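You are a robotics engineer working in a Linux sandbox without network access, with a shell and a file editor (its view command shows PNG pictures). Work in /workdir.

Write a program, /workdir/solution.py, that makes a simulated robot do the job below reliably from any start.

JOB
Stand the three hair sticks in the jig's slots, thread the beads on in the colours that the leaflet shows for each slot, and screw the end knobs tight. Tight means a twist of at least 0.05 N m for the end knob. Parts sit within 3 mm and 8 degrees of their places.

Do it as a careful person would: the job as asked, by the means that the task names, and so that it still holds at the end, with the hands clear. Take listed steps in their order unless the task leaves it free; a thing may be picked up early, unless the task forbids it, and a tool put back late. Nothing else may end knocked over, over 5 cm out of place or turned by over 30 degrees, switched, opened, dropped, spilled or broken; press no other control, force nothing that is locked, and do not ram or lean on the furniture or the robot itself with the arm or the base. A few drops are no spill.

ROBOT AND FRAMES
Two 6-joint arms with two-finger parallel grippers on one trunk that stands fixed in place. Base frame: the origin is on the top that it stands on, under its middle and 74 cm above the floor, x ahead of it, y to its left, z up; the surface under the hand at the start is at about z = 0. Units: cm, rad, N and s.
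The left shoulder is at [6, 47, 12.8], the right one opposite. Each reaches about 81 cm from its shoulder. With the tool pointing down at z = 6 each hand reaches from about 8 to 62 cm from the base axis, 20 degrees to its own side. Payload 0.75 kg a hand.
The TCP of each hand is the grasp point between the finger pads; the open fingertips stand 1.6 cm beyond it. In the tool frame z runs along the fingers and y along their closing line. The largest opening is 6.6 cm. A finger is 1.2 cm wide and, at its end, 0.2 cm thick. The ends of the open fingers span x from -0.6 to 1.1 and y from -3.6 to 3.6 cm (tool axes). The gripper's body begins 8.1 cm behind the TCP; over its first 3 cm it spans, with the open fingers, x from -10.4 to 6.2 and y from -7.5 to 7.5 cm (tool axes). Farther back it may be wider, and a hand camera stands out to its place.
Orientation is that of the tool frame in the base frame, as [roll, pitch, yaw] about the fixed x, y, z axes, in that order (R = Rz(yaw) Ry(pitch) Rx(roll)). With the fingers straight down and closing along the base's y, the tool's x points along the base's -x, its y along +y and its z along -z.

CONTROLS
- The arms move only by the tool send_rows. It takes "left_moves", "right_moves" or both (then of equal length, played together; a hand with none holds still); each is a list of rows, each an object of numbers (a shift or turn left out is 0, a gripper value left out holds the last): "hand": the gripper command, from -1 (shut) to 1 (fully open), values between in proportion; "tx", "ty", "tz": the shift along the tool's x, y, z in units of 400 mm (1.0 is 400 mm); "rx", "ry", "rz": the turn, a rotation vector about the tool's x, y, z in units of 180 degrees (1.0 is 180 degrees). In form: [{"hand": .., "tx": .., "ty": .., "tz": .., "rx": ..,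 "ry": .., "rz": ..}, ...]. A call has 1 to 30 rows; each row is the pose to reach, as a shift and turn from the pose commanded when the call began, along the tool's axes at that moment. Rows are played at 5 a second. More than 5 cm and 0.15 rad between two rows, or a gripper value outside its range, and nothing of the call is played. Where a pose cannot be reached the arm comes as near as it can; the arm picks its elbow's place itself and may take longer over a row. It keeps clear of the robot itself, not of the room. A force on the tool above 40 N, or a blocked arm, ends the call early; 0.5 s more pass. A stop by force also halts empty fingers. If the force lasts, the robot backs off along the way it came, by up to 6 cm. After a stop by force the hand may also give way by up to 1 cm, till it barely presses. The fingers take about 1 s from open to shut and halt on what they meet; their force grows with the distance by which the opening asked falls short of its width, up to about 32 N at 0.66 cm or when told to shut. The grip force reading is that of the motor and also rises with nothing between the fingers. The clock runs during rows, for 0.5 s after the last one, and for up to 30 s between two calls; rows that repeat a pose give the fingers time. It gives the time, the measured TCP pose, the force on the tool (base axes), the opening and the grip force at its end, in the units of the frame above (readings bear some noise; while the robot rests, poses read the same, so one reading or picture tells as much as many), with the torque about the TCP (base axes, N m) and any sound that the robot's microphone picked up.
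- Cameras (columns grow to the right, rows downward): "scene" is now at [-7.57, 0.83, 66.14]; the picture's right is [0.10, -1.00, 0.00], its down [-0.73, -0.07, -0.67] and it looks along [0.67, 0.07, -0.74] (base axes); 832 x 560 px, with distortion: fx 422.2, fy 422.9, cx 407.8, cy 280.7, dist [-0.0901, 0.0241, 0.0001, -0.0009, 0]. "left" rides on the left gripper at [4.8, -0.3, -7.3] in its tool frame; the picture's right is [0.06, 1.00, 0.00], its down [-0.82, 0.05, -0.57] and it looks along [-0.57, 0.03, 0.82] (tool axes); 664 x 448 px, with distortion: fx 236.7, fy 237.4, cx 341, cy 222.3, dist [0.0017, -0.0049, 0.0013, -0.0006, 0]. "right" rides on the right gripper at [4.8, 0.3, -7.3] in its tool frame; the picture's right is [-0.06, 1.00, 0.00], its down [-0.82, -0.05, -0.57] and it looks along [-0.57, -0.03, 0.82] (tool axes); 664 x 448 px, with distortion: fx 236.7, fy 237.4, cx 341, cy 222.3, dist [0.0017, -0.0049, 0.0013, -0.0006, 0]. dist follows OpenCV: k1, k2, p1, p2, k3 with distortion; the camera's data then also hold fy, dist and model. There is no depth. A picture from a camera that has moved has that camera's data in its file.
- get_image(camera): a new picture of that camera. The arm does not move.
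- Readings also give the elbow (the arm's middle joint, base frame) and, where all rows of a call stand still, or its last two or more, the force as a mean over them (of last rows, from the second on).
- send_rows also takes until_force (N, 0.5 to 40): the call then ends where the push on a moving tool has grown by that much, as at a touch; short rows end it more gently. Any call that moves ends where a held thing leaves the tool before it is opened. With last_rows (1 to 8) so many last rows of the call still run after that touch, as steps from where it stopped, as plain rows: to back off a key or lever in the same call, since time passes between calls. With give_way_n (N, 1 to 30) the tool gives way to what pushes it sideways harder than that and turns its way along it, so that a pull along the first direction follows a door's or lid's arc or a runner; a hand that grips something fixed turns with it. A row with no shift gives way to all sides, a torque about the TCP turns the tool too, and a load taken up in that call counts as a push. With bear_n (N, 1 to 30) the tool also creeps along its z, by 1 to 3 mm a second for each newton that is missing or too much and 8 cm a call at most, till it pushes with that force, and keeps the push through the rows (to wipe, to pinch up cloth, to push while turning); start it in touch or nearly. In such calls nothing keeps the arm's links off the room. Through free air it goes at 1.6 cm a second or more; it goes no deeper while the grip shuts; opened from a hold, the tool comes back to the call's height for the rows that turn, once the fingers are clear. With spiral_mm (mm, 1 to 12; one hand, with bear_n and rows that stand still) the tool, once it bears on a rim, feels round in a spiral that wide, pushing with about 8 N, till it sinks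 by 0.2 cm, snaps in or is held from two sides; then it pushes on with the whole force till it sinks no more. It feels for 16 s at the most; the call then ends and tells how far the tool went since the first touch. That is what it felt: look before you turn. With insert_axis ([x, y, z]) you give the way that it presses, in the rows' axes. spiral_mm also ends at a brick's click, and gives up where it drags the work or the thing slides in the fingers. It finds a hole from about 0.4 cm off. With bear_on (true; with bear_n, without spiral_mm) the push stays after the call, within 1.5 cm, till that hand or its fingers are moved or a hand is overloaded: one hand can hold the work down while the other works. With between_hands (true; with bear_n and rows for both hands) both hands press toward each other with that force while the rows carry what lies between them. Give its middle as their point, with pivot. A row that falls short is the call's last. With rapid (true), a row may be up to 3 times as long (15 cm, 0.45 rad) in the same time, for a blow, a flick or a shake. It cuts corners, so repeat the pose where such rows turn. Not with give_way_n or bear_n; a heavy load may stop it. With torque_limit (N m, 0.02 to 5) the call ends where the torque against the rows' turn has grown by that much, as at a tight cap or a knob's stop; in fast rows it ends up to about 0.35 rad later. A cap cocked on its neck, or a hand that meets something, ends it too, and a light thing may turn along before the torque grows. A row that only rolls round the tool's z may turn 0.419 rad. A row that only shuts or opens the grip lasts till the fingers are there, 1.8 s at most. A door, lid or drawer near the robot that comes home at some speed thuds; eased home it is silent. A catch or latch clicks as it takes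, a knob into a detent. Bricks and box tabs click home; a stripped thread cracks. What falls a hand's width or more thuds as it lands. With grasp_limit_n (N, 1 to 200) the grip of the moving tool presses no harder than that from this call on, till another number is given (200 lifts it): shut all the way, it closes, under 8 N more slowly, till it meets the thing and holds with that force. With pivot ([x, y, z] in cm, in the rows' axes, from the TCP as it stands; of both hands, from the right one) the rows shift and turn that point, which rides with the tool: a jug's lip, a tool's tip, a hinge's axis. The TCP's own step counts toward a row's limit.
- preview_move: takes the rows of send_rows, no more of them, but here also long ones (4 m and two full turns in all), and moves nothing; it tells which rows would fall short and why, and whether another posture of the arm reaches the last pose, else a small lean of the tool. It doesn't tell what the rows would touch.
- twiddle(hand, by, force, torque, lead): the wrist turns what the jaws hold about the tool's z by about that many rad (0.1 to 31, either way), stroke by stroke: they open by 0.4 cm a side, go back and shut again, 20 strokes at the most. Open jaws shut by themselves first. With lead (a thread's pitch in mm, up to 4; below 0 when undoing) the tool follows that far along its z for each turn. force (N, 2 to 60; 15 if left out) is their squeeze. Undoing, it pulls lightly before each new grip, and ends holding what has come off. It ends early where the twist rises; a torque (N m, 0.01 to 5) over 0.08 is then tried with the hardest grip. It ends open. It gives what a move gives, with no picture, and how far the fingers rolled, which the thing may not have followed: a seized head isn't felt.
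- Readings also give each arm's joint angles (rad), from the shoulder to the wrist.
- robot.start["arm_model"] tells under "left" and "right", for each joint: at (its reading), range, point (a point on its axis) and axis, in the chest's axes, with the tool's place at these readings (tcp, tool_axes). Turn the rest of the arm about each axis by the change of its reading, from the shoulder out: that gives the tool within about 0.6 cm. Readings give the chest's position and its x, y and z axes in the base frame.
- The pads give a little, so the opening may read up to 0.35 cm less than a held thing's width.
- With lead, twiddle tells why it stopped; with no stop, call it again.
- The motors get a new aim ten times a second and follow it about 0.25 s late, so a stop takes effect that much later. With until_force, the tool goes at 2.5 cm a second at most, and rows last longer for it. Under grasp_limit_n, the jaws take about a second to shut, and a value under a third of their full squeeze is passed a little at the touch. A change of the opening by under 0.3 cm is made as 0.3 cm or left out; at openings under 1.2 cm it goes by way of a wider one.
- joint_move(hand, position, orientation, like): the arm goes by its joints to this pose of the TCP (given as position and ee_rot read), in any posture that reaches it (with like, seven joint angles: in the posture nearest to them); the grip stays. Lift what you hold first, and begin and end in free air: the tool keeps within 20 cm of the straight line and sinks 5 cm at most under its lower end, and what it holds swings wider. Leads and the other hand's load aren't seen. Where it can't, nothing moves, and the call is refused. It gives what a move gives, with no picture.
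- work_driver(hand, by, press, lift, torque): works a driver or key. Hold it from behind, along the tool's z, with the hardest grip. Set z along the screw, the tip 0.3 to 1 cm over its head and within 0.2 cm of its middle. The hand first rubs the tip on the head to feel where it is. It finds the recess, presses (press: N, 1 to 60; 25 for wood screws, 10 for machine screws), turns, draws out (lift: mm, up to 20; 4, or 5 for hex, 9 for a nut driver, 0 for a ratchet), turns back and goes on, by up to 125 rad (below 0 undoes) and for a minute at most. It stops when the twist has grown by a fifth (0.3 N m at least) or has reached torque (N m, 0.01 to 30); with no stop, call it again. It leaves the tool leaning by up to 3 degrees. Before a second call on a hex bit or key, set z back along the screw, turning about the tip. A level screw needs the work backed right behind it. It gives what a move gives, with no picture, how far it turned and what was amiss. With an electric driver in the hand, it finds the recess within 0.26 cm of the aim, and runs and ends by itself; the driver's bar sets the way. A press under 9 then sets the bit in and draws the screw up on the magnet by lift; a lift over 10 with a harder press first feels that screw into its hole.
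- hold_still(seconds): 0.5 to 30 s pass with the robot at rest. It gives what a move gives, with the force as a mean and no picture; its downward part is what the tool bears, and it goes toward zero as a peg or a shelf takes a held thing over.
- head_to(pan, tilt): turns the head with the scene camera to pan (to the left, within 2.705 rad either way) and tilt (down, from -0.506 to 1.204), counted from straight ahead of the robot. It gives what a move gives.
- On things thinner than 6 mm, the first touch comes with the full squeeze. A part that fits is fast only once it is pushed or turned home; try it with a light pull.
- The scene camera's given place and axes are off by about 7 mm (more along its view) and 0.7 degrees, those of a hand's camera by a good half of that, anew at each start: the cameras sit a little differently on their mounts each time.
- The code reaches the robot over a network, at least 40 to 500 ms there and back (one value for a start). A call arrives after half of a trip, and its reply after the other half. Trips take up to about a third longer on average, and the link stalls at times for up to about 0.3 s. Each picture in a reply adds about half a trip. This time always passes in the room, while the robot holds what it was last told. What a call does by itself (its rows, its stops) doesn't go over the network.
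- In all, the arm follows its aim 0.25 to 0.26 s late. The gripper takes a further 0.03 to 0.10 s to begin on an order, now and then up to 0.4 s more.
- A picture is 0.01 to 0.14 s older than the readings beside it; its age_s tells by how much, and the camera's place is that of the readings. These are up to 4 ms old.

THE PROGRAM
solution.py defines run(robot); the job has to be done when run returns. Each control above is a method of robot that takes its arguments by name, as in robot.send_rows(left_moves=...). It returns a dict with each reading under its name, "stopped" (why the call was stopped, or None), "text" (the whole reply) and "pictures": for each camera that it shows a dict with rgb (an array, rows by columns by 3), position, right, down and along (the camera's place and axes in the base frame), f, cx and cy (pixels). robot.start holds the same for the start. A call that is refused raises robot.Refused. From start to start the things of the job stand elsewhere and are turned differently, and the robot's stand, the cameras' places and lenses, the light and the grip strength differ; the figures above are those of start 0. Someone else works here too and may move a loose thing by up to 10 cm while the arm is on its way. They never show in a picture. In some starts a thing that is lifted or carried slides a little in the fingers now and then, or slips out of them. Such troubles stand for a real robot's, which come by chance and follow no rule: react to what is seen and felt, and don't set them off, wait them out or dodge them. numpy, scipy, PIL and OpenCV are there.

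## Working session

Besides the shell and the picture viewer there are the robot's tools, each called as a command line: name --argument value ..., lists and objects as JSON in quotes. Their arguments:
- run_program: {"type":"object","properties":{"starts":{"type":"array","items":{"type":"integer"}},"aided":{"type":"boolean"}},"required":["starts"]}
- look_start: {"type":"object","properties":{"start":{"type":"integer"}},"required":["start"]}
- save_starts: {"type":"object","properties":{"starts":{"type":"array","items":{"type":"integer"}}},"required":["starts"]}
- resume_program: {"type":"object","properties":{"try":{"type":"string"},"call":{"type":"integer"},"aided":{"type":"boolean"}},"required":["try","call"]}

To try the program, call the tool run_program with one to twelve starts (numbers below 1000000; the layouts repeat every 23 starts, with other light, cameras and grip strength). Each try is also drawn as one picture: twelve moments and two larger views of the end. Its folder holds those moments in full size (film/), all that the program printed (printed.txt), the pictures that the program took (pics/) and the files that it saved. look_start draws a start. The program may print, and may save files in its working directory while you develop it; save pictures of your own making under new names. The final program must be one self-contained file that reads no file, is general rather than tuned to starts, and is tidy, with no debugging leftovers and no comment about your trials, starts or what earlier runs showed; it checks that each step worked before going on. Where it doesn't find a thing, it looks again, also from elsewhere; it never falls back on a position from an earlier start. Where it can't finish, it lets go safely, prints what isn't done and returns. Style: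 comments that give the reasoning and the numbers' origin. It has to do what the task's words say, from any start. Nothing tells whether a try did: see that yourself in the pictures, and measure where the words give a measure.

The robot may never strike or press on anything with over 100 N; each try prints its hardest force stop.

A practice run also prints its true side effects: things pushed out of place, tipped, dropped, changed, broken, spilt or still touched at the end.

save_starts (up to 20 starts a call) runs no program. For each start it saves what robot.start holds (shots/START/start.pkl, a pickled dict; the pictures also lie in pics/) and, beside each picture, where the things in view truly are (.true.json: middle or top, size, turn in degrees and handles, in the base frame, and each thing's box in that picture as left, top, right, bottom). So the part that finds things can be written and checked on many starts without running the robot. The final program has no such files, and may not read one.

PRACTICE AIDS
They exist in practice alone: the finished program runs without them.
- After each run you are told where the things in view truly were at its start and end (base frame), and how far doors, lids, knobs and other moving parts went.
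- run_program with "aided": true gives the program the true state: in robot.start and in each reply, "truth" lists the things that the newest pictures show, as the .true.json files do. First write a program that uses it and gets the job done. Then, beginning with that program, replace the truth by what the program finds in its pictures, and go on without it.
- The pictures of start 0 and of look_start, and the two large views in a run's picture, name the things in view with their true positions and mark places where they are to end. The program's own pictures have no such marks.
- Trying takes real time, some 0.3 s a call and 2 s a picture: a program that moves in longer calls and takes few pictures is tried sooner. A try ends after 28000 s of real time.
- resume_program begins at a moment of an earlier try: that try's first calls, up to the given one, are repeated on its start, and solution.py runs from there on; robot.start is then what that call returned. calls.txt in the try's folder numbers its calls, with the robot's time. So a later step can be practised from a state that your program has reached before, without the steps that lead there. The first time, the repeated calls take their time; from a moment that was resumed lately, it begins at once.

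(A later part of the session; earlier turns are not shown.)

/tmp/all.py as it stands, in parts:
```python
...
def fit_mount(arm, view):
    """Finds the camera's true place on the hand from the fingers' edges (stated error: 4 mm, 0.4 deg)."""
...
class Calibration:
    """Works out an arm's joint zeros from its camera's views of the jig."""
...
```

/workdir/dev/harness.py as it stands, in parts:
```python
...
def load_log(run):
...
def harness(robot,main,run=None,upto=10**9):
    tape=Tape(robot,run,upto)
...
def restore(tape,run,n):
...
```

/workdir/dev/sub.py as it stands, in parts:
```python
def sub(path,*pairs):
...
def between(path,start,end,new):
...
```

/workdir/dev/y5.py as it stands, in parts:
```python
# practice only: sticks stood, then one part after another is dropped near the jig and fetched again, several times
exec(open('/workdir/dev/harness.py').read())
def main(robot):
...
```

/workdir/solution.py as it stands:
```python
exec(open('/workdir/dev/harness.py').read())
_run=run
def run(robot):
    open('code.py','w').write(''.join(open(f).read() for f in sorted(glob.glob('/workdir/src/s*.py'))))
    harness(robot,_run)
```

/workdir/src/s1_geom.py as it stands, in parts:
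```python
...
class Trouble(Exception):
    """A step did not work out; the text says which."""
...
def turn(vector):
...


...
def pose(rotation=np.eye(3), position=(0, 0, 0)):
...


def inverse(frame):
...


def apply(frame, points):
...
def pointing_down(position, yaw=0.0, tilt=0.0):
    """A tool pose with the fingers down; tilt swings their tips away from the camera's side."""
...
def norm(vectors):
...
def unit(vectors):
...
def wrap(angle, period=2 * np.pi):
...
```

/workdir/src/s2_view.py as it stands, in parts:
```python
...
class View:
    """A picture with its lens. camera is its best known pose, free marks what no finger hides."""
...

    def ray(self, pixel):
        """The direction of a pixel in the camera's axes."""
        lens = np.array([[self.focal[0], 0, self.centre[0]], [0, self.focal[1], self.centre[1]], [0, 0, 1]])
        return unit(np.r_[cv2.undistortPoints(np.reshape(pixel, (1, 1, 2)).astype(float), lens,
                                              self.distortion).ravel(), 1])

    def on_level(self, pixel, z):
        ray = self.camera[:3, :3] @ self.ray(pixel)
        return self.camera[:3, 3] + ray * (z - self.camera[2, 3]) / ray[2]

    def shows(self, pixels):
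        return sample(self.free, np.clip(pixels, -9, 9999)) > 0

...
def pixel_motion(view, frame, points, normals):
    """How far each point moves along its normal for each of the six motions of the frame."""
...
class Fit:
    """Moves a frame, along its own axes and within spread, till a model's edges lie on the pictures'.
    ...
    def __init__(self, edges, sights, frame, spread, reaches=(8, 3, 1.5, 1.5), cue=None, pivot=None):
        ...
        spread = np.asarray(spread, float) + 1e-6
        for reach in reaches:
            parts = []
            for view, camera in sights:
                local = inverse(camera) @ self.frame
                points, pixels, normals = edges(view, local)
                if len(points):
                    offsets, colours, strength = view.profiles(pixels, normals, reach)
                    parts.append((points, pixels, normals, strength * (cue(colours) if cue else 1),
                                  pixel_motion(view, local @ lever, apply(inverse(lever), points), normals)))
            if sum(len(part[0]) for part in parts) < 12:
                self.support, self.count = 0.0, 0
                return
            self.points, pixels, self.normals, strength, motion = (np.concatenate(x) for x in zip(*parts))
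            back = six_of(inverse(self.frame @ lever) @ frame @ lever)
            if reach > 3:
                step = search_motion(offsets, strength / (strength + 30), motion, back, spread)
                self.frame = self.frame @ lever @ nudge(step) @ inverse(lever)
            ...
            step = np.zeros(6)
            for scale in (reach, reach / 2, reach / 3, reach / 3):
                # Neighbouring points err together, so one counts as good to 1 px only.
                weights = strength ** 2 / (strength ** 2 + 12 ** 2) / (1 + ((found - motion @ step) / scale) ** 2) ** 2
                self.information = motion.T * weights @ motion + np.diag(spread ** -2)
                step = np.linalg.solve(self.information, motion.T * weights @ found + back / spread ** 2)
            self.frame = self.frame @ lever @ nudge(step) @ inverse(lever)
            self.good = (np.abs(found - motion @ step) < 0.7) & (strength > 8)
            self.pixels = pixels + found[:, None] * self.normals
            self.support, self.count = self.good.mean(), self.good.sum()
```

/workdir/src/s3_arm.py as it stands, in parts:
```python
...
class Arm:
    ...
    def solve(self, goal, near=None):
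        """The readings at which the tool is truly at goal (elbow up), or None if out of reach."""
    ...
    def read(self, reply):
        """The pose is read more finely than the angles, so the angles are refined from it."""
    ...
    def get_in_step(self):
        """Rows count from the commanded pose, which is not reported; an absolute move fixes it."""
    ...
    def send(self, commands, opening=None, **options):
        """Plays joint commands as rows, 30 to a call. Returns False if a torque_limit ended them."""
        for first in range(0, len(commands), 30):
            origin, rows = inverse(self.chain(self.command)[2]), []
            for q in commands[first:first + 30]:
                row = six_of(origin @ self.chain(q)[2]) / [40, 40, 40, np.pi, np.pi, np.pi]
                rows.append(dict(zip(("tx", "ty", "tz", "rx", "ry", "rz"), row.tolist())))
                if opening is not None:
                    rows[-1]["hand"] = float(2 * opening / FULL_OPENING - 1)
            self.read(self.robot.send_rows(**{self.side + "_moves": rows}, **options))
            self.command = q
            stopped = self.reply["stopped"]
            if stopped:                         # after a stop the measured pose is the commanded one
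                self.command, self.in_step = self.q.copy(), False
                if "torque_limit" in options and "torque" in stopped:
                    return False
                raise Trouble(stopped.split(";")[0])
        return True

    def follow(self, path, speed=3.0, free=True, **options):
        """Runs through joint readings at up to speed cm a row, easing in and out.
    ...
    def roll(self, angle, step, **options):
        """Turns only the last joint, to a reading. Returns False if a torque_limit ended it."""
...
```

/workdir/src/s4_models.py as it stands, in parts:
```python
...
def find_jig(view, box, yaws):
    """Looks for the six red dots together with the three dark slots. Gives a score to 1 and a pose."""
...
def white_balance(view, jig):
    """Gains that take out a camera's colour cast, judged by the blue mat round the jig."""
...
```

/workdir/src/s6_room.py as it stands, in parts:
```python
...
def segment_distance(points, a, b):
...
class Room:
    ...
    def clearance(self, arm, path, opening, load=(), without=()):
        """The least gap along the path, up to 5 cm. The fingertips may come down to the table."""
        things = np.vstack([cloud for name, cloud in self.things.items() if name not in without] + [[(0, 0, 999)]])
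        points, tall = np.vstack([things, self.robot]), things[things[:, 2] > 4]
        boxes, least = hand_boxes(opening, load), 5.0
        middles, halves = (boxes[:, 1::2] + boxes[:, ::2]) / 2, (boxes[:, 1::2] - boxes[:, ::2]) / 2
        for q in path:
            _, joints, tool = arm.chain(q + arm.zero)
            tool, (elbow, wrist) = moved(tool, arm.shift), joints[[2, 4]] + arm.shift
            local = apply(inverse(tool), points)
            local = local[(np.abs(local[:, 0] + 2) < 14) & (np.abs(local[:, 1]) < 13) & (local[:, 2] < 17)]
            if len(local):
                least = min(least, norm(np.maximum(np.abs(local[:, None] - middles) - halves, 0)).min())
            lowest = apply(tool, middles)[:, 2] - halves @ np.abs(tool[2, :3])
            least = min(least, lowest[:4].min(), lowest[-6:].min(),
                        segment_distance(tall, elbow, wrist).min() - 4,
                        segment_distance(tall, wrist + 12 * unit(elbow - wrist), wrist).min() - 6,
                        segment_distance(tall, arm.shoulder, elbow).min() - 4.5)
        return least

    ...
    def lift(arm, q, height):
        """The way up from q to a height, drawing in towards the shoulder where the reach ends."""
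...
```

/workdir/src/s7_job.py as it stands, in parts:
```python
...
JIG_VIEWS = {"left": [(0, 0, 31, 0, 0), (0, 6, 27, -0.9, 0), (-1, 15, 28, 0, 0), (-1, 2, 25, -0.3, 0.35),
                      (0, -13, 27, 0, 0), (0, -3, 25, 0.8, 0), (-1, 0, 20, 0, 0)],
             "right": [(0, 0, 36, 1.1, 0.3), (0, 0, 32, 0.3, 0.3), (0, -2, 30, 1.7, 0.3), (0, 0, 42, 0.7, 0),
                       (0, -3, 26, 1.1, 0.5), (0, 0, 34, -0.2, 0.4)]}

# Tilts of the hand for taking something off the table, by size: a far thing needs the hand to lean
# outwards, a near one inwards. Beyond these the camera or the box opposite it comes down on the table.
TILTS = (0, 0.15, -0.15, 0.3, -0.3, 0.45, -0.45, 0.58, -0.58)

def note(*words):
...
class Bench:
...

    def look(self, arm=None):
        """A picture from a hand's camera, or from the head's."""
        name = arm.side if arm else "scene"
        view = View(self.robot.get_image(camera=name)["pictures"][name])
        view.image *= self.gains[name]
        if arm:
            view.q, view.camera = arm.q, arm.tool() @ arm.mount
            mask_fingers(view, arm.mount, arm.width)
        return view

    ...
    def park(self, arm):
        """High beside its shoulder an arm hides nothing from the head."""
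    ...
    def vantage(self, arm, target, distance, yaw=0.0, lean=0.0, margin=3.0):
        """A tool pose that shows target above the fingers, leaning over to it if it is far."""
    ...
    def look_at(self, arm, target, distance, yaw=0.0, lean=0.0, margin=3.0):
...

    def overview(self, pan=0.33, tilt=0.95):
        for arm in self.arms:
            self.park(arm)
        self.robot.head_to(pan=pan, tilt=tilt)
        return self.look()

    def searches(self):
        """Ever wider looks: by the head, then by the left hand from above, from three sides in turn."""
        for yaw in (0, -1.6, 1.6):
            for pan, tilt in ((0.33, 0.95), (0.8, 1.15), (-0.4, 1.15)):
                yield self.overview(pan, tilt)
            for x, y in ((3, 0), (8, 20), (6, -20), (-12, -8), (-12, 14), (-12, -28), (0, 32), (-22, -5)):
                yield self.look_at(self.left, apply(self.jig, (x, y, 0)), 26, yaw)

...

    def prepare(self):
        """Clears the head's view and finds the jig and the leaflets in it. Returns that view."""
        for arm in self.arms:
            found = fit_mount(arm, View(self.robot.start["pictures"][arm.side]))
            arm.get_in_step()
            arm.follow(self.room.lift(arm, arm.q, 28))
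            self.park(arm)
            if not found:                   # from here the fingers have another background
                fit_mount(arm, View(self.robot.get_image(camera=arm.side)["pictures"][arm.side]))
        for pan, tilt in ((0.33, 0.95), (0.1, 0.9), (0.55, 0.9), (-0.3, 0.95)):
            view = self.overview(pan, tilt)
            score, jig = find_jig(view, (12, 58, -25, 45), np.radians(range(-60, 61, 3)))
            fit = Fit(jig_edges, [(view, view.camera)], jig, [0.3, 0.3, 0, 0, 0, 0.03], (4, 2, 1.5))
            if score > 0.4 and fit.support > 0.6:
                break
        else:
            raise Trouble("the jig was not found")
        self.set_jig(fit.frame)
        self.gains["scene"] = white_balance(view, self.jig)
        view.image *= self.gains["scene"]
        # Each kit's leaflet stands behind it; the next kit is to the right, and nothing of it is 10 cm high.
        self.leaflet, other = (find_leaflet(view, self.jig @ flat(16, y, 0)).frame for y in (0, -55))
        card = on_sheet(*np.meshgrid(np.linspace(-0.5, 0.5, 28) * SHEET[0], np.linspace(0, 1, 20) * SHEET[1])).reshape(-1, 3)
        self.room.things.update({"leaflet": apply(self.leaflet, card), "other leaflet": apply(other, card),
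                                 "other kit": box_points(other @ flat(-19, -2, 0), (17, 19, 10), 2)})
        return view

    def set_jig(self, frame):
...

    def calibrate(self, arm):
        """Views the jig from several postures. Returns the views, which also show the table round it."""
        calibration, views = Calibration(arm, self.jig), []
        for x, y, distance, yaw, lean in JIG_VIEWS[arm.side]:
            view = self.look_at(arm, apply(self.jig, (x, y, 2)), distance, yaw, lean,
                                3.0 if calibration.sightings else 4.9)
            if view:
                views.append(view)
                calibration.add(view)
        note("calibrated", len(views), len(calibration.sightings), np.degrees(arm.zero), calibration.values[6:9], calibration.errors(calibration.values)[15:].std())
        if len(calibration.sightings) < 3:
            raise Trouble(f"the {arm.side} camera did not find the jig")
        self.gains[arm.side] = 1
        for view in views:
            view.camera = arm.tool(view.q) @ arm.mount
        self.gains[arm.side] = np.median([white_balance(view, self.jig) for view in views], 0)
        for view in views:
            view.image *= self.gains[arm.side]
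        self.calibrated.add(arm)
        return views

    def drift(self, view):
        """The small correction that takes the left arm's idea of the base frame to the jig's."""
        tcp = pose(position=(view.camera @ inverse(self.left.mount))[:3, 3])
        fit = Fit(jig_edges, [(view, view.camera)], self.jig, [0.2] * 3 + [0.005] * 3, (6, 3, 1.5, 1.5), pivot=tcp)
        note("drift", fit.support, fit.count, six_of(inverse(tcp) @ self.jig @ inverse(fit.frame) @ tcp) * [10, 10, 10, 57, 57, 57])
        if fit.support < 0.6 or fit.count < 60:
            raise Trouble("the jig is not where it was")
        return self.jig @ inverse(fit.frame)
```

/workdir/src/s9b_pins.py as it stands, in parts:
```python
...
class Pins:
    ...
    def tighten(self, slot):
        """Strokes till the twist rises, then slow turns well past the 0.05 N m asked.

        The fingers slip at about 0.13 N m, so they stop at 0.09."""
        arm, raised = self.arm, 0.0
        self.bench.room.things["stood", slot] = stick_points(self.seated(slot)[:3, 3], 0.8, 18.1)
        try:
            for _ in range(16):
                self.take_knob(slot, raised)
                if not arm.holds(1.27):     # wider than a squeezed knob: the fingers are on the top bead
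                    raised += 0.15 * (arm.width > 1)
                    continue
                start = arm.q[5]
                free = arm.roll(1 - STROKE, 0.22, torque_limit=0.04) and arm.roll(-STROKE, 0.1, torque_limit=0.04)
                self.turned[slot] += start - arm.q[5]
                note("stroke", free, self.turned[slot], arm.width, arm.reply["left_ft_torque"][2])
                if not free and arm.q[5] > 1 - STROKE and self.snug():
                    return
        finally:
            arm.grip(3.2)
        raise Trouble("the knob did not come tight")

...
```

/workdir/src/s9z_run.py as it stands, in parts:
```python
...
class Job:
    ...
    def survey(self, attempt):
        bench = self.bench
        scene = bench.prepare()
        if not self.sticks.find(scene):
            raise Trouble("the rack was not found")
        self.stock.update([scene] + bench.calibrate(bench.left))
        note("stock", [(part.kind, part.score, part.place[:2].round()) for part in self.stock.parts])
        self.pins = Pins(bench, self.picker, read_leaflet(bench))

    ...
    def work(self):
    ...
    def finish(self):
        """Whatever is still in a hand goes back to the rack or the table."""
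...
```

```bash
cd /workdir; sed -n 212,224p runs/032_start23/notes.txt | cut -c1-220; ls runs/032_start23/cp* | tail -3; cat dev/lib.py | head -30
cat > /tmp/t1.py <<'E'
exec(open('/workdir/dev/harness.py').read())
import glob
n=max(int(f.split('cp')[-1][:-4]) for f in glob.glob('/workdir/runs/032_start23/cp*.pkl'))
job=restore(None,'032_start23',n); b=job.bench; arm=b.right
print(b.jig[:3,3], arm.mount.round(2))
for x,y,d,yaw,lean in JIG_VIEWS['right']:
    target=apply(b.jig,(x,y,2))
    eye = arm.mount[:3, 3]
    sight = eye + d * arm.mount[:3, :3] @ unit([0, (CLEAR_ROW - 224) / 237, 1])
    axis = unit(np.cross(np.subtract(target, arm.shoulder), UP))
    out=[]
    for angle in np.r_[np.arange(lean, 0.9, 0.07)]:
        rotation = turn(axis * angle) @ pointing_down((0, 0, 0), yaw)[:3, :3]
        tool = pose(rotation, target - rotation @ sight)
        q = arm.solve(tool)
        if q is not None: out.append((round(angle,2),round(q[2],2),round(b.room.clearance(arm,[q],6.6),1),round(b.room.clearance(arm,[q],6.6,without=['other kit']),1),round(b.room.clearance(arm,[q],6.6,without=[('stood',k) for k in range(3)]),1)))
    print((x,y,d,yaw,lean),[tuple(map(float,o)) for o in out])
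for k,v in b.room.things.items():
    if not isinstance(k,Part): print(k,v.min(0).round(1),v.max(0).round(1))
E
python /tmp/t1.py
```

```text
530|   down -0.55 [ 0.03 -0.07  0.14]
531|   down -0.90 [ 0.    0.02 -0.03]
532|   down -1.40 [-0.04 -0.01 -0.04]
536| topmost white 0.77 [0.1  0.04 0.  ]
536| == thread bead 4 in slot 2 719.20 536
539| search white []
541| search white [[white 0.30 [ 46.8 -10.    0.6]]]
543| search white [[white 0.30 [ 46.8 -10.    0.6]]]
545| search white [[white 0.30 [ 46.8 -10.    0.6]]]
545| calibrated 0 0 [0. 0. 0. 0. 0. 0.] [0. 0. 0.] nan
545| TROUBLE the right camera did not find the jig
548| topmost white 0.33 None
551| search white [[white 0.30 [ 46.8 -10.    0.6]]]
runs/032_start23/cp512.pkl
runs/032_start23/cp536.pkl
runs/032_start23/cp91.pkl
import sys,glob,pickle,json
for f in sorted(glob.glob('/workdir/src/s*.py')): exec(compile(open(f).read(),f,'exec'))
np.set_printoptions(precision=2, suppress=True, linewidth=170)
def draw(v,layers,s=3,box=None,gamma=1.,text=None):
    H,W=v.image.shape[:2]
    x0,y0,x1,y1=map(int,box if box is not None else (0,0,W,H))
    src=np.pad((255*np.clip(v.image/255,0,1)**gamma).astype(np.uint8),((200,200),(200,200),(0,0)))
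    im=cv2.resize(src[y0+200:y1+200,x0+200:x1+200,::-1].copy(),None,fx=s,fy=s,interpolation=cv2.INTER_CUBIC)
    for U,c in zip(layers,[(0,255,0),(0,0,255),(255,0,255),(255,255,0)]):
        for u in np.reshape(U,(-1,2)):
            if np.all(np.abs(u)<5000): cv2.circle(im,(int((u[0]-x0+.5)*s),int((u[1]-y0+.5)*s)),1,c,-1)
    if text: cv2.putText(im,text,(2,12),0,.45,(0,255,255),1)
    return im
def sheet(ims,cols,path='/workdir/v/a.png'):
    h=max(i.shape[0] for i in ims); w=max(i.shape[1] for i in ims)
    ims=[np.pad(i,((0,h-i.shape[0]),(0,w-i.shape[1]),(0,0))) for i in ims]
    while len(ims)%cols: ims.append(np.zeros_like(ims[0]))
    cv2.imwrite(path,np.vstack([np.hstack(ims[k:k+cols]) for k in range(0,len(ims),cols)]))
class Start:
    def __init__(s,start): s.start=start
def revive(d):
    v=View.__new__(View); v.__dict__.update(d); return v
def true_jig(J): return flat(33 if J[0,3]<35.5 else 38,17 if J[1,3]<19.5 else 22,0)
def fit_geometry(make,g,S,free,spreads,reaches=(3,2,1.5,1.5),gs=.1):
    """S: list of [view, frame_in_cam]; make(g)->(pieces,rims)"""
    g=np.array(g,float); g0=g.copy()
    def dist(cloud,v,F,px):
        p=v.project(cloud,F); h=p[cv2.convexHull(np.float32(p),returnPoints=False).ravel()]
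        o=unit((np.roll(h,-1,0)-h)[:,::-1]*[1,-1]); return (px@o.T-(h*o).sum(1)).max(1)
    def clouds(g): p,r=make(g); return p+[x[0] for x in r]
[31.97 17.3   0.  ] [[-0.06 -0.82 -0.57  4.46]
 [ 1.   -0.05 -0.04  0.05]
 [-0.   -0.57  0.82 -7.38]
 [ 0.    0.    0.    1.  ]]
(0, 0, 36, 1.1, 0.3) [(0.44, 0.62, 3.0, 5.0, 3.0), (0.51, 0.99, 3.0, 5.0, 3.0), (0.58, 1.24, 3.0, 5.0, 3.0), (0.65, 1.45, 3.0, 5.0, 3.0), (0.72, 1.63, 3.0, 5.0, 3.0), (0.79, 1.79, 3.0, 5.0, 3.0)]
(0, 0, 32, 0.3, 0.3) [(0.44, 0.65, 3.0, 5.0, 3.0), (0.51, 0.99, 3.0, 5.0, 3.0), (0.58, 1.22, 3.0, 5.0, 3.0), (0.65, 1.41, 3.0, 5.0, 3.0), (0.72, 1.58, 3.0, 5.0, 3.0), (0.79, 1.73, 3.0, 5.0, 3.0)]
(0, -2, 30, 1.7, 0.3) [(0.44, 0.84, 3.0, 5.0, 3.0), (0.51, 1.1, 3.0, 5.0, 3.0), (0.58, 1.3, 3.0, 5.0, 3.0), (0.65, 1.48, 3.0, 5.0, 3.0), (0.72, 1.63, 3.0, 5.0, 3.0), (0.79, 1.77, 3.0, 5.0, 3.0)]
(0, 0, 42, 0.7, 0) [(0.49, 0.86, 3.0, 5.0, 3.0), (0.56, 1.17, 3.0, 5.0, 3.0), (0.63, 1.41, 3.0, 5.0, 3.0), (0.7, 1.62, 3.0, 5.0, 3.0), (0.77, 1.8, 3.0, 5.0, 3.0), (0.84, 1.97, 3.0, 5.0, 3.0)]
(0, -3, 26, 1.1, 0.5) [(0.5, 1.07, 3.0, 3.9, 3.0), (0.57, 1.26, 3.0, 4.8, 3.0), (0.64, 1.42, 3.0, 5.0, 3.0), (0.71, 1.57, 3.0, 5.0, 3.0), (0.78, 1.7, 3.0, 5.0, 3.0)]
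(0, 0, 34, -0.2, 0.4) [(0.47, 0.84, 3.0, 5.0, 3.0), (0.54, 1.12, 3.0, 5.0, 3.0), (0.61, 1.34, 3.0, 5.0, 3.0), (0.68, 1.52, 3.0, 5.0, 3.0), (0.75, 1.69, 3.0, 5.0, 3.0), (0.82, 1.83, 3.0, 5.0, 3.0)]
plate [27.8  7.8  0. ] [36.2 26.8  1.3]
block [30.3  9.1  0. ] [33.6 25.5  5.6]
leaflet [47.2 -3.5 -0. ] [62.6 39.  26.2]
other leaflet [ 48.5 -58.5  -0.9] [ 63.8 -16.1  25.4]
other kit [ 12.5 -58.3  -0.9] [ 46.7 -20.    9.2]
rack foot [24.8 37.   0. ] [41.5 43.9  1. ]
rack [25.7 38.8  0. ] [40.6 42.1  4.8]
('stood', 2) [31.1 10.8  0.3] [32.7 12.2 16.7]
('stood', 1) [31.2 16.6  0.3] [32.8 18.  16.7]
('stood', 0) [31.2 22.4  0.3] [32.8 23.8 16.7]
```

```bash
cd /workdir; sed -n 158,172p runs/032_start23/notes.txt | cut -c1-200; echo; grep -n -B8 -A14 "TROUBLE" runs/032_start30/notes.txt | cut -c1-180; grep -h -E "lean|upright" runs/032_start{24,27,30}/notes.txt | cut -c1-120
```

```text
437| == thread bead 3 in slot 2 561.90 437
437| fetch blue blue 0.49 [24.4  8.2  0.6] left
439|   is it [blue 1] 1.04 [blue 0] 0.54 [-0.11  0.16 -0.01] [0. 0. 1.]
439| way left [3.03 0 0] True
443| close blue 0.00 [ 0.49 -0.41  0.  ]
443| TROUBLE the blue part is no longer in place
447| topmost blue 0.33 None
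447| fetch blue blue 1.00 [24.29  8.36  0.59] left
449|   is it [white 1] 0.50 [white 0] 0 [-1.04 -0.18  0.01] [0. 0. 1.]
449| fetch blue blue 0.81 [21.09 12.76  0.6 ] left
451|   is it [blue 1] 0.94 [blue 0] 0.33 [ 0.01 -0.26 -0.03] [-0. -0.  1.]
451| way left [-1.23 0 0] True
454| close blue 0.78 [ 0.02 -0.02 -0.01]
457| grip [ 0.07 -0.04  0.06] 1.48 13.20
463| held 0.50 131 [0.19 0.01 1.36] [-0.02  0.01  0.17] [ 0.06 -0.01 -1.  ]

40-219| held [0.69] [0.33 0.02 0.68] [ 0.56 -0.41 10.37]
41-219|   depth [-0.08 -0.01 -0.04] [-0.14  0.17 -4.22]
42-223| standing 0.48 0.47
43-223| == thread bead 1 in slot 1 308.50 223
44-223| fetch green green 0.95 [41.2 22.2  0.6] left
45-225|   is it [green 1] 1.15 [green 0] 0.62 [0.05 0.07 0.  ] [-0. -0.  1.]
46-225| way left [0.02 0 0] True
47-228| close green 0.03 [ 0.21 -0.14 -0.  ]
48:228| TROUBLE the green part is no longer in place
49-231| topmost green 0.33 None
50-231| fetch green green 0.89 [20.4 31.4  0.6] left
51-233|   is it [green 1] 1.10 [green 0] 0.38 [-0.02 -0.18  0.01] [-0. -0.  1.]
52-233| way left [-0.73 0 0] True
53-236| close green 1.00 [0.02 0.02 0.03]
54-239| grip [0.07 0.06 0.05] 1.38 14.80
55-245| held 0.61 158 [0.19 0.03 1.22] [-0.07  0.03  0.03] [ 0.01 -0.   -1.  ]
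56-245| pin 0.40 [ 0.06 -0.1  15.5 ]
57-249|   down -0.55 [-0.05 -0.03  0.02]
58-250|   down -0.90 [-0.06 -0.08 -0.09]
59-251|   down -1.40 [-0.07 -0.12 -0.13]
60-252|   down -2.60 [-0.03 -0.04 -0.01]
61-253|   down -3.80 [-0.02 -0.02 -0.02]
62-254|   down -5.00 [-0.03 -0.01  0.04]
--
206-514|   is it [pink 1] 1.08 [pink 0] 0.58 [ 0.02 -0.24  0.01] [-0.  0.  1.]
207-514| way left [-1.31 0 0] True
208-517| close pink 1.08 [-0.01 -0.    0.03]
209-520| grip [-0.06 -0.41  0.12] 1.52 15.30
210-527| held 0.73 173 [0.33 0.01 1.22] [-0.03  0.01  0.14] [-0.01  0.   -1.  ]
211-527| topmost yellow 0.52 [ 0.01 -0.05  0.  ]
212-527| pin 0.23 [ 0.08 -0.22 15.5 ]
213-530|   down -0.55 [-0.09 -0.15 -0.41]
214:530| TROUBLE the bead did not slide down the pin
215-536| held 0.68 161 [0.31 0.01 1.25] [-0.02  0.    0.03] [-0.02 -0.   -1.  ]
216-536| topmost yellow 0.54 [0.16 0.01 0.  ]
217-536| pin 0.21 [ 0.13  0.09 15.5 ]
218-540|   down -0.55 [-0.11  0.07  0.06]
219-541|   down -0.90 [-0.08  0.01  0.03]
220-542|   down -1.40 [-0.02 -0.03  0.08]
221-546| topmost pink 0.66 [-0.05  0.07  0.  ]
222-546| == screw the knob tight in slot 1 860.50 546
223-546| fetch knob knob 0.90 [46.19 14.82  0.6 ] left
224-548|   is it [knob 1] 1.20 [knob 0] 0.55 [-0.07 -0.06 -0.01] [-0.  0.  1.]
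225-548| way left [-1.57 0 0] True
226-551| close knob 1.22 [ 0.   -0.08  0.02]
227-554| grip [-0.1  -0.03  0.2 ] 1.31 15.00
228-560| held 0.74 123 [0.15 0.02 1.34] [ 0.06  0.02 -0.04] [-0.01 -0.   -1.  ]
875| == set the stick in slot 1 upright 1341.70 875
878| lean 0 [0.12 0.01 0.  ] [ 0.08  0.02 -0.01]
878| == set the stick in slot 2 upright 1345.30 878
880| lean 1 [0.12 0.3  0.  ] [ 0.09  0.3  -0.  ]
886| upright [ 0.03  0.02 -0.05] 1.35
889| lean 1 [-0.17  0.24 -0.  ] [-0.18  0.22 -0.01]
896| upright [-0.03 -0.   -0.02] 1.35
899| lean 1 [ 0.19 -0.22  0.  ] [ 0.18 -0.21 -0.  ]
903| upright [ 0.   -0.01 -0.11] 1.35
906| lean 1 [0.05 0.06 0.  ] [0.05 0.09 0.  ]
906| == set the stick in slot 3 upright 1381.80 906
908| lean 2 [-0.16  0.05 -0.  ] [-0.19  0.03 -0.02]
914| upright [-0.01  0.01 -0.02] 1.33
917| lean 2 [ 0.13 -0.01 -0.  ] [ 0.11 -0.03 -0.01]
862| == set the stick in slot 1 upright 1396.40 862
865| lean 0 [ 0.08  0.4  -0.  ] [ 0.06  0.39 -0.01]
871| upright [0.01 0.01 0.01] 1.34
874| lean 0 [ 0.22  0.04 -0.  ] [ 0.21  0.07 -0.  ]
883| upright [-0.   -0.    0.02] 1.34
886| lean 0 [-0.2  0.  -0. ] [-0.24  0.   -0.01]
894| upright [-0.02 -0.01 -0.05] 1.34
897| lean 0 [-0.16 -0.14 -0.  ] [-0.18 -0.14 -0.01]
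897| == set the stick in slot 2 upright 1444.10 897
899| lean 1 [0.17 0.07 0.  ] [0.17 0.08 0.  ]
905| upright [ 0.02  0.02 -0.14] 1.34
908| lean 1 [0.21 0.05 0.  ] [ 0.19  0.07 -0.  ]
916| upright [ 0.1   0.01 -0.02] 1.34
919| lean 1 [-0.24 -0.01  0.  ] [-0.26  0.01 -0.01]
926| upright [ 0.02 -0.03  0.02] 1.34
929| lean 1 [-0.02 -0.26  0.  ] [-0.06 -0.24 -0.  ]
935| upright [ 0.03 -0.02 -0.09] 1.34
938| lean 1 [ 0.03 -0.17  0.  ] [ 0.01 -0.15 -0.01]
938| == set the stick in slot 3 upright 1500.30 938
940| lean 2 [ 0.1  -0.21  0.  ] [ 0.09 -0.22 -0.01]
946| upright [0.02 0.01 0.02] 1.34
949| lean 2 [0.21 0.05 0.  ] [ 0.22  0.07 -0.01]
954| upright [-0.03  0.    0.12] 1.34
957| lean 2 [-0.11 -0.04  0.  ] [-0.14 -0.04 -0.01]
833| == set the stick in slot 1 upright 1476.80 833
836| lean 0 [ 0.36 -0.19  0.  ] [ 0.34 -0.2  -0.  ]
841| upright [ 0.03  0.02 -0.03] 1.36
844| lean 0 [0.23 0.02 0.  ] [ 0.24  0.02 -0.  ]
850| upright [-0.   -0.01 -0.06] 1.33
853| lean 0 [-0.17 -0.01 -0.  ] [-0.18 -0.   -0.02]
853| == set the stick in slot 2 upright 1508.00 853
855| lean 1 [-0.13  0.02  0.  ] [-0.14  0.03 -0.01]
855| == set the stick in slot 3 upright 1510.20 855
857| lean 2 [0.03 0.39 0.  ] [ 0.02  0.4  -0.01]
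862| upright [-0.03  0.01  0.06] 1.36
865| lean 2 [0.   0.13 0.  ] [0.01 0.13 0.  ]
```

```bash
cd /workdir; grep -l "restore(" dev/*.py; cat dev/sub.py; cat $(grep -l "restore(" dev/y*.py dev/r*.py dev/x*.py 2>/dev/null | head -1); cat dev/y5.py; ls shots
```

```text
dev/d2.py
dev/f11.py
dev/f12.py
dev/f8.py
dev/f8b.py
dev/g2.py
dev/g3.py
dev/harness.py
dev/t4.py
dev/t5.py
dev/x3.py
dev/x4.py
dev/x5.py
dev/x6.py
dev/x7.py
dev/x8.py
dev/z1.py
def sub(path,*pairs):
    path='/workdir/src/'+path; s=open(path).read()
    for a,b in pairs:
        assert s.count(a)==1,(path,a,s.count(a))
        s=s.replace(a,b)
    open(path,'w').write(s)
def between(path,start,end,new):
    path='/workdir/src/'+path; s=open(path).read()
    assert s.count(start)==1,(start,s.count(start))
    i=s.index(start); j=s.index(end,i+len(start)) if end else len(s)
    open(path,'w').write(s[:i]+new+s[j:])
exec(open('/workdir/dev/harness.py').read())
def main(robot):
    b=restore(robot,'008_start0',134); arm=b.left; del b.room.things['stood',1]
    b.put_stick(('racked',1),(33.5,40.6))
    tj=true_jig(b.jig); M=b.jig@inverse(tj)
    parts=[('green',(36.2,2.2),155),('blue',(32.2,32.1),19),('pink',(28.4,-2.7),0),('knob',(31.8,-1.7),0),('white',(45.8,31.3),0),('yellow',(41.8,9.2),0)]
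    for name,(x,y),yaw in parts: b.room.things[name]=post_points(*apply(M,(x,y,0))[:2],.8,1.3)
    out=[]
    for name,(x,y),yaw in parts:
        p=apply(M,(x,y,.6)); period={'green':np.pi/2,'blue':np.pi/3}.get(name,.3)
        best=None
        for k in range(-3,4):
            a=wrap(np.radians(yaw),period)+k*period
            g=pointing_down(p,a)@pose(position=(0 if name=='knob' else -.25,0,-1.22)); q=arm.solve(g)
            if q is None or abs(a)>1.7: continue
            c=min(b.room.clearance(arm,[q],3.0,None,[name]),1)-.1*abs(a+.4)
            if best is None or c>best[0]: best=c,g,a
        note(name,best and (best[0],best[2]))
        if not best: continue
        g=best[1]; up=lambda h:g@pose(position=(0,0,-h))
        b.travel(arm,up(7),3.0); V=[b.look(arm)]
        arm.go(up(6),speed=1); arm.go(up(3),speed=1.5); V.append(b.look(arm))
        arm.go(up(1),speed=.7); arm.go(up(0),speed=.5); V.append(b.look(arm)); T=arm.tool()
        arm.grip(0,grasp_limit_n=15); note('grip',arm.width,arm.squeeze,T[:3,3]-g[:3,3]); V.append(b.look(arm))
        arm.go(up(3),speed=1); V.append(b.look(arm)); note(arm.width,near_truth(robot,apply(M,(x,y,3.6))))
        arm.go(up(1),speed=.7); arm.go(up(.1),speed=.5); arm.grip(3.0); arm.go(up(5),speed=1.5); V.append(b.look(arm)); note(near_truth(robot,p))
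        out.append((name,p,yaw,V,T))
    b.out=out; checkpoint(b)
def run(robot): harness(robot,main)
# practice only: sticks stood, then one part after another is dropped near the jig and fetched again, several times
exec(open('/workdir/dev/harness.py').read())
def main(robot):
    job=Job(robot); b=job.bench; a=b.left
    job.to_do=job.to_do[:4]; job.work()
    g=np.random.default_rng(int(abs(b.jig[0,3])*1e5))
    kinds=['knob','blue','green','knob','pink','white','yellow','knob']
    for kind in kinds:
        try:
            note('==',kind,checkpoint(job))
            for p in job.stock.parts: p.failures=0
            for k in range(3):
                try: job.picker.fetch(kind); break
                except Lost: raise
                except Trouble as t: note('TROUBLE',t); job.draw_back()
            for p in job.stock.parts:
                if p.kind in (kind,LOOKALIKE.get(kind)): p.failures=40
            for rep in range(2):
                if g.random()<.6: at=apply(b.jig,(g.uniform(-7,-2.5),g.uniform(-10,10),21.5))
                else: at=apply(b.jig,(g.uniform(-16,-12),g.uniform(-10,10),g.uniform(6,20)))
                b.travel(a,pointing_down(at,g.uniform(-.5,.5),g.uniform(-.1,.1)))
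                a.grip(a.width+.7); a.send([a.command]*10); note('DROP',kind,a.tool()[:3,3],checkpoint(job)); job.draw_back(); job.stock.upset.add(kind)
                for k in range(4):
                    try: job.picker.fetch(kind); note('GOT',kind); break
                    except Lost: raise
                    except Trouble as t:
                        note('TROUBLE',t); job.draw_back()
                        for arm in b.arms:
                            if job.picker.held and arm.holds(): job.picker.put_down(arm)
                else: raise Lost('four tries')
            job.picker.put_down(a)
        except Trouble as t:
            print(len(LOG),kind,t); note('LOST',t); job.draw_back()
    job.finish()
def run(robot):
    open('code.py','w').write(''.join(open(f).read() for f in sorted(glob.glob('/workdir/src/s*.py'))))
    harness(robot,main)
0
1
10
11
2
3
4
5
6
7
8
9
```

```bash
cd /workdir; cat > /tmp/e1.py <<'E'
exec(open('dev/sub.py').read())
sub('s6_room.py',("""                        segment_distance(tall, arm.shoulder, elbow).min() - 4.5)""",
"""                        segment_distance(tall, (arm.shoulder + elbow) / 2, elbow).min() - 4.5)"""),
("""        \"\"\"The least gap along the path, up to 5 cm. The fingertips may come down to the table.\"\"\"""",
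"""        \"\"\"The least gap along the path, up to 5 cm. The fingertips may come down to the table.

        The links count as rods of their thickness; the upper arm's root stays over the robot's own foot.\"\"\""""))
between('s7_job.py','    def prepare(self):','        self.set_jig(fit.frame)','''    def prepare(self, attempt):
        """Clears the head's view and finds the jig and the leaflets in it. Returns that view."""
        for arm in self.arms:
            found = fit_mount(arm, View(self.picture(arm.side)))
            arm.get_in_step()
            arm.follow(self.room.lift(arm, arm.q, 28))
            self.park(arm)
            if not found:                   # from here the fingers have another background
                fit_mount(arm, View(self.picture(arm.side)))
        for pan, tilt in np.roll(HEAD_AIMS, -attempt, 0).tolist():
            self.gains["scene"] = 1
            view = self.overview(pan, tilt)
            score, jig = find_jig(view, (12, 58, -25, 45), np.radians(range(-60, 61, 3)))
            fit = Fit(jig_edges, [(view, view.camera)], jig, [0.3, 0.3, 0, 0, 0, 0.03], (4, 2, 1.5))
            if score > 0.4 and fit.support > 0.6:
                break
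        else:
            raise Trouble("the jig was not found")
''')
sub('s7_job.py',('''    def look(self, arm=None):
        """A picture from a hand's camera, or from the head's."""
        name = arm.side if arm else "scene"
        view = View(self.robot.get_image(camera=name)["pictures"][name])
''','''    def picture(self, camera):
        return self.robot.get_image(camera=camera)["pictures"][camera]

    def look(self, arm=None):
        """A view by a hand's camera, or by the head's."""
        name = arm.side if arm else "scene"
        view = View(self.picture(name))
'''),
('''

# Tilts of the hand''','''HEAD_AIMS = ((0.33, 0.95), (0.1, 0.9), (0.55, 0.9), (-0.3, 0.95))       # pan and tilt, the best view of the mat first
# Tilts of the hand'''),
('''    def overview(self, pan=0.33, tilt=0.95):''','''    def overview(self, pan, tilt):'''),
('''            for pan, tilt in ((0.33, 0.95), (0.8, 1.15), (-0.4, 1.15)):''','''            for pan, tilt in (HEAD_AIMS[0], (0.8, 1.15), (-0.4, 1.15)):'''))
between('s7_job.py','    def calibrate(self, arm):','    def drift(self, view):','''    def calibrate(self, arm):
        """Views the jig from several postures. Returns the views, which also show the table round it.

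        Till the first sighting the hand may be some cm from where it is read, so it keeps farther off."""
        calibration, views, self.gains[arm.side] = Calibration(arm, self.jig), [], 1
        for x, y, distance, yaw, lean in JIG_VIEWS[arm.side]:
            for margin in (3.0,) if calibration.sightings else (4.9, 3.5):
                view = self.look_at(arm, apply(self.jig, (x, y, 2)), distance, yaw, lean, margin)
                if view:
                    views.append(view)
                    calibration.add(view)
                    break
        note("calibrated", len(views), len(calibration.sightings), np.degrees(arm.zero), calibration.values[6:9])
        if len(calibration.sightings) < 3:
            raise Trouble(f"the {arm.side} camera did not find the jig")
        for view in views:
            view.camera = arm.tool(view.q) @ arm.mount
        self.gains[arm.side] = np.median([white_balance(view, self.jig) for view in views], 0)
        for view in views:
            view.image *= self.gains[arm.side]
        self.calibrated.add(arm)
        return views

''')
sub('s9z_run.py',("scene = bench.prepare()","scene = bench.prepare(attempt)"))
between('s2_view.py','    def on_level(','    def shows(','')
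sub('s2_view.py',("            self.pixels = pixels + found[:, None] * self.normals\n",""))
E
python /tmp/e1.py; grep -n "\.ray(\|\.normals\|\.points\b\|\.good" src/*.py; sed -n 1,16p src/s7_job.py
cat > /tmp/t2.py <<'E'
exec(open('/workdir/dev/harness.py').read())
import glob
for run in ('032_start23','032_start24','032_start27','032_start30'):
    n=sorted(int(f.split('cp')[-1][:-4]) for f in glob.glob(f'/workdir/runs/{run}/cp*.pkl'))[10]
    job=restore(None,run,n); b=job.bench; arm=b.right
    print(run,b.jig[:2,3],b.room.things['other kit'].min(0),[b.vantage(arm,apply(b.jig,(x,y,2)),d,yaw,lean,4.9) is not None for x,y,d,yaw,lean in JIG_VIEWS['right']])
E
python /tmp/t2.py
```

```text
src/s2_view.py:128:            self.points, pixels, self.normals, strength, motion = (np.concatenate(x) for x in zip(*parts))
src/s2_view.py:142:            self.good = (np.abs(found - motion @ step) < 0.7) & (strength > 8)
src/s2_view.py:143:            self.support, self.count = self.good.mean(), self.good.sum()
src/s3_arm.py:20:        self.points = np.array(model["point"])[JOINTS] + chest
src/s3_arm.py:24:        self.shoulder = self.points[1]
src/s3_arm.py:41:            axes[i], points[i] = rotation @ self.axes[i], rotation @ self.points[i] + shift


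# ---------------------------------------------------------------- the robot at the table

CLEAR_ROW = 95          # the middle row of the part of a hand's picture that the fingers leave free
# Views of the jig from which an arm learns its joint zeros: x and y by the jig, distance, yaw, lean.
JIG_VIEWS = {"left": [(0, 0, 31, 0, 0), (0, 6, 27, -0.9, 0), (-1, 15, 28, 0, 0), (-1, 2, 25, -0.3, 0.35),
                      (0, -13, 27, 0, 0), (0, -3, 25, 0.8, 0), (-1, 0, 20, 0, 0)],
             "right": [(0, 0, 36, 1.1, 0.3), (0, 0, 32, 0.3, 0.3), (0, -2, 30, 1.7, 0.3), (0, 0, 42, 0.7, 0),
                       (0, -3, 26, 1.1, 0.5), (0, 0, 34, -0.2, 0.4)]}
HEAD_AIMS = ((0.33, 0.95), (0.1, 0.9), (0.55, 0.9), (-0.3, 0.95))       # pan and tilt, the best view of the mat first
# Tilts of the hand for taking something off the table, by size: a far thing needs the hand to lean
# outwards, a near one inwards. Beyond these the camera or the box opposite it comes down on the table.
TILTS = (0, 0.15, -0.15, 0.3, -0.3, 0.45, -0.45, 0.58, -0.58)


032_start23 [31.97 17.3 ] [ 12.46 -58.27  -0.88] [True, True, True, True, True, True]
032_start24 [32.96 15.51] [ 13.59 -60.95  -0.01] [True, True, True, True, True, True]
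032_start27 [33.25 16.8 ] [ 13.9  -59.5    0.75] [True, True, True, True, True, True]
032_start30 [33.34 21.68] [ 14.03 -54.19   0.41] [True, True, True, True, True, True]
```

```bash
cd /workdir; cat > /tmp/e2.py <<'E'
exec(open('dev/sub.py').read())
between('s2_view.py','    def ray(self','    def shows(','')
sub('s2_view.py',("""                    parts.append((points, pixels, normals, strength * (cue(colours) if cue else 1),
                                  pixel_motion(view, local @ lever, apply(inverse(lever), points), normals)))""",
"""                    parts.append((strength * (cue(colours) if cue else 1),
                                  pixel_motion(view, local @ lever, apply(inverse(lever), points), normals)))"""),
("self.points, pixels, self.normals, strength, motion = ","strength, motion = "),
("""            self.good = (np.abs(found - motion @ step) < 0.7) & (strength > 8)
            self.support, self.count = self.good.mean(), self.good.sum()""",
"""            good = (np.abs(found - motion @ step) < 0.7) & (strength > 8)
            self.support, self.count = good.mean(), good.sum()"""))
sub('s7_job.py',("""HEAD_AIMS = ((0.33, 0.95), (0.1, 0.9), (0.55, 0.9), (-0.3, 0.95))       # pan and tilt, the best view of the mat first
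""","""HEAD_AIMS = ((0.33, 0.95), (0.1, 0.9), (0.55, 0.9), (-0.3, 0.95))       # pan and tilt; the first shows the whole mat
"""))
E
python /tmp/e2.py
cat > dev/r1.py <<'E'
exec(open('/workdir/dev/harness.py').read())
RUN,N='032_start23',536
def main(robot):
    job=restore(robot,RUN,N)
    job.work(); job.finish(); print(job.to_do)
def run(robot):
    open('code.py','w').write(''.join(open(f).read() for f in sorted(glob.glob('/workdir/src/s*.py'))))
    harness(robot,main)
E
cp dev/r1.py solution.py; sed -n 535,538p runs/032_start23/calls.txt
```

```text
535 719.2 s send_rows
536 719.3 s get_image
537 722.8 s send_rows
538 723.8 s head_to
```

resume_program --try "032_start23" --call 536 --aided true

```text
start 23: the program ran to its end; ended at 1475 s after 428 calls; force stops 0; side effects: none; picture: runs/033_start23/film.png
truly, at the start (base frame, cm): hair stick middle [29.3, 40.2, 8.6], turned -66.0 degrees; green bead middle [36.2, 2.2, 0.6], turned 155.0 degrees; white bead middle [45.8, 31.3, 0.6], turned -161.0 degrees; pink bead middle [44.6, -0.5, 0.6], turned -46.0 degrees; white bead middle [45.9, 35.8, 0.6], turned 124.0 degrees; hair stick middle [33.8, 40.5, 8.6], turned -131.0 degrees; blue bead middle [25.3, 8.1, 0.6], turned -64.0 degrees; yellow bead middle [39.9, -8.3, 0.6], turned -71.0 degrees; blue bead middle [32.2, 32.1, 0.6], turned 19.0 degrees; white bead middle [48.4, -10.3, 0.6], turned -110.0 degrees; hair stick middle [38.8, 40.6, 8.6], turned -21.0 degrees; pink bead middle [44.8, 40.0, 0.6], turned 142.0 degrees; green bead middle [40.5, 14.0, 0.6], turned -53.0 degrees; yellow bead middle [41.8, 9.2, 0.6], turned 57.0 degrees; pink bead middle [28.4, -2.7, 0.6], turned -164.0 degrees; end knob middle [31.8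, -1.7, 0.7], turned -160.0 degrees
truly, at the end (base frame, cm): hair stick middle [32.9, 11.2, 9.0], turned -90.0 degrees; green bead middle [32.8, 22.8, 12.0], turned -177.0 degrees; white bead middle [32.8, 22.8, 15.6], turned -33.0 degrees; pink bead middle [32.8, 11.2, 12.0], turned 92.0 degrees; white bead middle [32.8, 22.8, 13.2], turned -96.0 degrees; hair stick middle [33.0, 17.0, 9.0], turned -91.0 degrees; blue bead middle [33.0, 17.0, 14.4], turned -9.0 degrees; yellow bead middle [32.8, 11.2, 14.4], turned 31.0 degrees; blue bead middle [33.0, 17.0, 12.0], turned 58.0 degrees; white bead middle [33.0, 17.0, 15.6], turned 64.0 degrees; hair stick middle [32.9, 22.8, 9.0], turned 90.0 degrees; pink bead middle [32.8, 22.8, 14.4], turned 107.0 degrees; green bead middle [32.8, 11.1, 13.2], turned -4.0 degrees; yellow bead middle [33.0, 17.0, 13.2], turned 103.0 degrees; pink bead middle [32.8, 11.2, 15.6], turned -175.0 degrees; end knob middle [32.7, 22.8, 16.9], turned -112.0 degrees
[]
calls 428 cpu 22
```

```bash
cd /workdir; cat > /tmp/t3.py <<'E'
exec(open('/workdir/dev/harness.py').read())
run=sys.argv[1]
L=load_log(run)[1]
last=None
for i,(n,k,r,jpg) in enumerate(L):
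    T=r.get('truth') or []
    kn=[t for t in T if 'knob' in t['name'] and t['centre'][2]>16.5 and t['centre'][2]<17.4]
    st=[t for t in T if 'stick' in t['name']]
    out=[]
    for t in kn:
        s=min(st,key=lambda s:norm(np.subtract(s['centre'],t['centre'])[:2])) if st else None
        if s and norm(np.subtract(s['centre'],t['centre'])[:2])<1: out.append((round(t['centre'][1]),t['centre'][2],round(wrap(t['yaw']-s['yaw'],360)),s['yaw']))
    out.sort()
    if out and (out!=last or 'torque_limit' in k and k['torque_limit']>.08) and i>int(sys.argv[2]) and i<int(sys.argv[3]): print(i+1,n,k.get('torque_limit'),r.get('left_ft_torque',[0,0,0])[2],out)
    if out: last=out
E
grep -n -E "snug|==" runs/033_start23/notes.txt | cut -c1-100; python /tmp/t3.py 033_start23 150 430 | cut -c1-170 | awk 'NR%1==0' | head -70
```

```text
1:0| == thread bead 4 in slot 2 719.20 536
27:67| == thread bead 4 in slot 3 834.80 603
40:91| == screw the knob tight in slot 1 866.50 627
74:175| snug 1.61 1.30 0.07
76:177| snug 1.57 1.30 0.05
77:180| == screw the knob tight in slot 2 1045.00 716
118:284| snug 1.65 1.26 0.05
120:286| snug 1.59 1.26 0.08
121:289| == screw the knob tight in slot 3 1241.20 825
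162:391| snug 1.77 1.26 0.02
164:393| snug 1.73 1.26 0.03
165:396| == set the stick in slot 1 upright 1433.60 932
173:409| == set the stick in slot 2 upright 1450.20 945
177:411| == set the stick in slot 3 upright 1451.70 947
154 send_rows None 0.02 [(23, 17.0, 132, 88.0)]
156 send_rows 0.04 0.01 [(23, 17.0, -130, 87.0)]
157 send_rows 0.04 0.04 [(23, 17.0, 173, 87.0)]
158 send_rows None 0.04 [(23, 17.0, 173, 88.0)]
164 send_rows 0.04 0.02 [(23, 17.0, -88, 87.0)]
165 send_rows 0.04 0.0 [(23, 17.0, -145, 87.0)]
166 send_rows None 0.01 [(23, 16.9, -145, 89.0)]
173 send_rows 0.04 0.01 [(23, 16.9, 174, 83.0)]
174 send_rows None -0.05 [(23, 16.9, 174, 97.0)]
175 send_rows 0.09 0.07 [(23, 16.9, 160, 77.0)]
176 send_rows None -0.03 [(23, 16.9, 159, 92.0)]
177 send_rows 0.09 0.05 [(23, 16.9, 159, 77.0)]
178 send_rows None -0.03 [(23, 16.9, 158, 90.0)]
284 send_rows 0.09 0.05 [(23, 16.9, 158, 90.0)]
286 send_rows 0.09 0.08 [(23, 16.9, 158, 90.0)]
391 send_rows 0.09 0.02 [(23, 16.9, 158, 90.0)]
393 send_rows 0.09 0.03 [(23, 16.9, 158, 90.0)]
404 send_rows None 0.0 [(23, 17.0, 158, 90.0)]
407 send_rows None 0.04 [(23, 16.9, 158, 90.0)]
```

```bash
cd /workdir; cat > /tmp/t4.py <<'E'
import glob,re,collections,numpy as np
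S=collections.defaultdict(list)
for f in sorted(glob.glob('/workdir/runs/02[3-9]*/notes.txt')+glob.glob('/workdir/runs/03*/notes.txt')):
    L=open(f).read().split('\n')
    for i,l in enumerate(L):
        m=re.match(r'(\d+)\| topmost (\w+) ([\d.]+) (.*)',l)
        if m:
            nxt=L[i+1]
            ctx='aim' if '| pin' in nxt else 'check' if '==' in nxt else 'other'
            if m[4]!='None': S[m[2],ctx].append((float(m[3]),f.split('/')[-2],m[1]))
            elif 'TROUBLE' not in L[i-1]: print('NONE',f.split('/')[-2],l,'|',L[i-1][:50],'|',nxt[:60])
for k,v in sorted(S.items()): v.sort(); print(k,len(v),'median %.2f'%np.median([x[0] for x in v]),v[:3])
for word,col in (('pin',0),('standing',0),('standing',1),('stick',0),('stick',2),('close',1),('drift',0),('turn',1),('rack',0),('leaflet',0)):
    v=[]
    for f in sorted(glob.glob('/workdir/runs/02[37]*/notes.txt')+glob.glob('/workdir/runs/03[23]*/notes.txt')):
        for l in open(f):
            w=l.split()
            if len(w)>2 and w[1]==word: v.append(float(w[2+col]))
    print(word,col,len(v),np.sort(v)[:10],np.median(v),np.sort(v)[-3:])
E
python /tmp/t4.py
```

```text
('blue', 'aim') 13 median 0.55 [(0.46, '027_start7', '521'), (0.47, '032_start27', '510'), (0.49, '027_start10', '530')]
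('blue', 'check') 30 median 0.55 [(0.47, '027_start7', '440'), (0.48, '027_start10', '294'), (0.48, '027_start11', '464')]
('green', 'aim') 13 median 0.60 [(0.53, '032_start27', '457'), (0.57, '032_start23', '502'), (0.59, '023_start3', '494')]
('green', 'check') 33 median 0.62 [(0.56, '032_start23', '413'), (0.56, '032_start27', '387'), (0.57, '027_start10', '415')]
('knob', 'other') 336 median 0.72 [(0.62, '032_start30', '805'), (0.62, '032_start30', '865'), (0.63, '027_start11', '865')]
('pink', 'aim') 26 median 0.72 [(0.64, '032_start30', '756'), (0.67, '032_start27', '484'), (0.67, '032_start27', '779')]
('pink', 'check') 45 median 0.69 [(0.62, '027_start11', '307'), (0.62, '032_start23', '318'), (0.62, '032_start24', '329')]
('white', 'aim') 41 median 0.81 [(0.65, '032_start24', '423'), (0.66, '027_start11', '417'), (0.66, '029_start11', '787')]
('white', 'check') 43 median 0.80 [(0.36, '029_start1', '388'), (0.63, '027_start11', '333'), (0.7, '029_start11', '501')]
('yellow', 'aim') 28 median 0.56 [(0.47, '032_start24', '457'), (0.48, '027_start11', '443'), (0.5, '032_start30', '430')]
('yellow', 'check') 30 median 0.56 [(0.47, '032_start24', '382'), (0.48, '032_start30', '366'), (0.49, '029_start1', '448')]
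pin 0 198 [0.21 0.21 0.23 0.24 0.26 0.26 0.26 0.27 0.27 0.27] 0.48 [0.66 0.69 0.72]
standing 0 35 [0.02 0.02 0.02 0.02 0.03 0.04 0.32 0.42 0.43 0.45] 0.52 [0.61 0.62 0.63]
standing 1 35 [0.03 0.03 0.04 0.04 0.04 0.06 0.41 0.41 0.41 0.42] 0.43 [0.47 0.48 0.49]
stick 0 109 [0.   0.09 0.09 0.1  0.11 0.13 0.18 0.19 0.22 0.23] 0.54 [0.74 0.75 0.81]
stick 2 109 [0.   0.   0.26 0.26 0.27 0.27 0.27 0.31 0.34 0.35] 0.47 [0.52 0.52 0.53]
close 1 240 [0.   0.   0.   0.   0.03 0.6  0.66 0.69 0.7  0.71] 0.98 [1.24 1.24 1.24]
drift 0 103 [0.79 0.81 0.83 0.83 0.83 0.83 0.83 0.83 0.84 0.84] 0.88 [0.95 0.97 0.97]
turn 1 42 [0.02 0.02 0.02 0.02 0.02 0.02 0.02 0.02 0.02 0.03] 0.03 [0.04 0.04 0.05]
rack 0 14 [0.54 0.58 0.59 0.61 0.62 0.63 0.65 0.66 0.68 0.69] 0.655 [0.71 0.74 0.77]
leaflet 0 28 [0.41 0.5  0.5  0.51 0.52 0.53 0.53 0.54 0.55 0.57] 0.59 [0.68 0.72 0.74]
```

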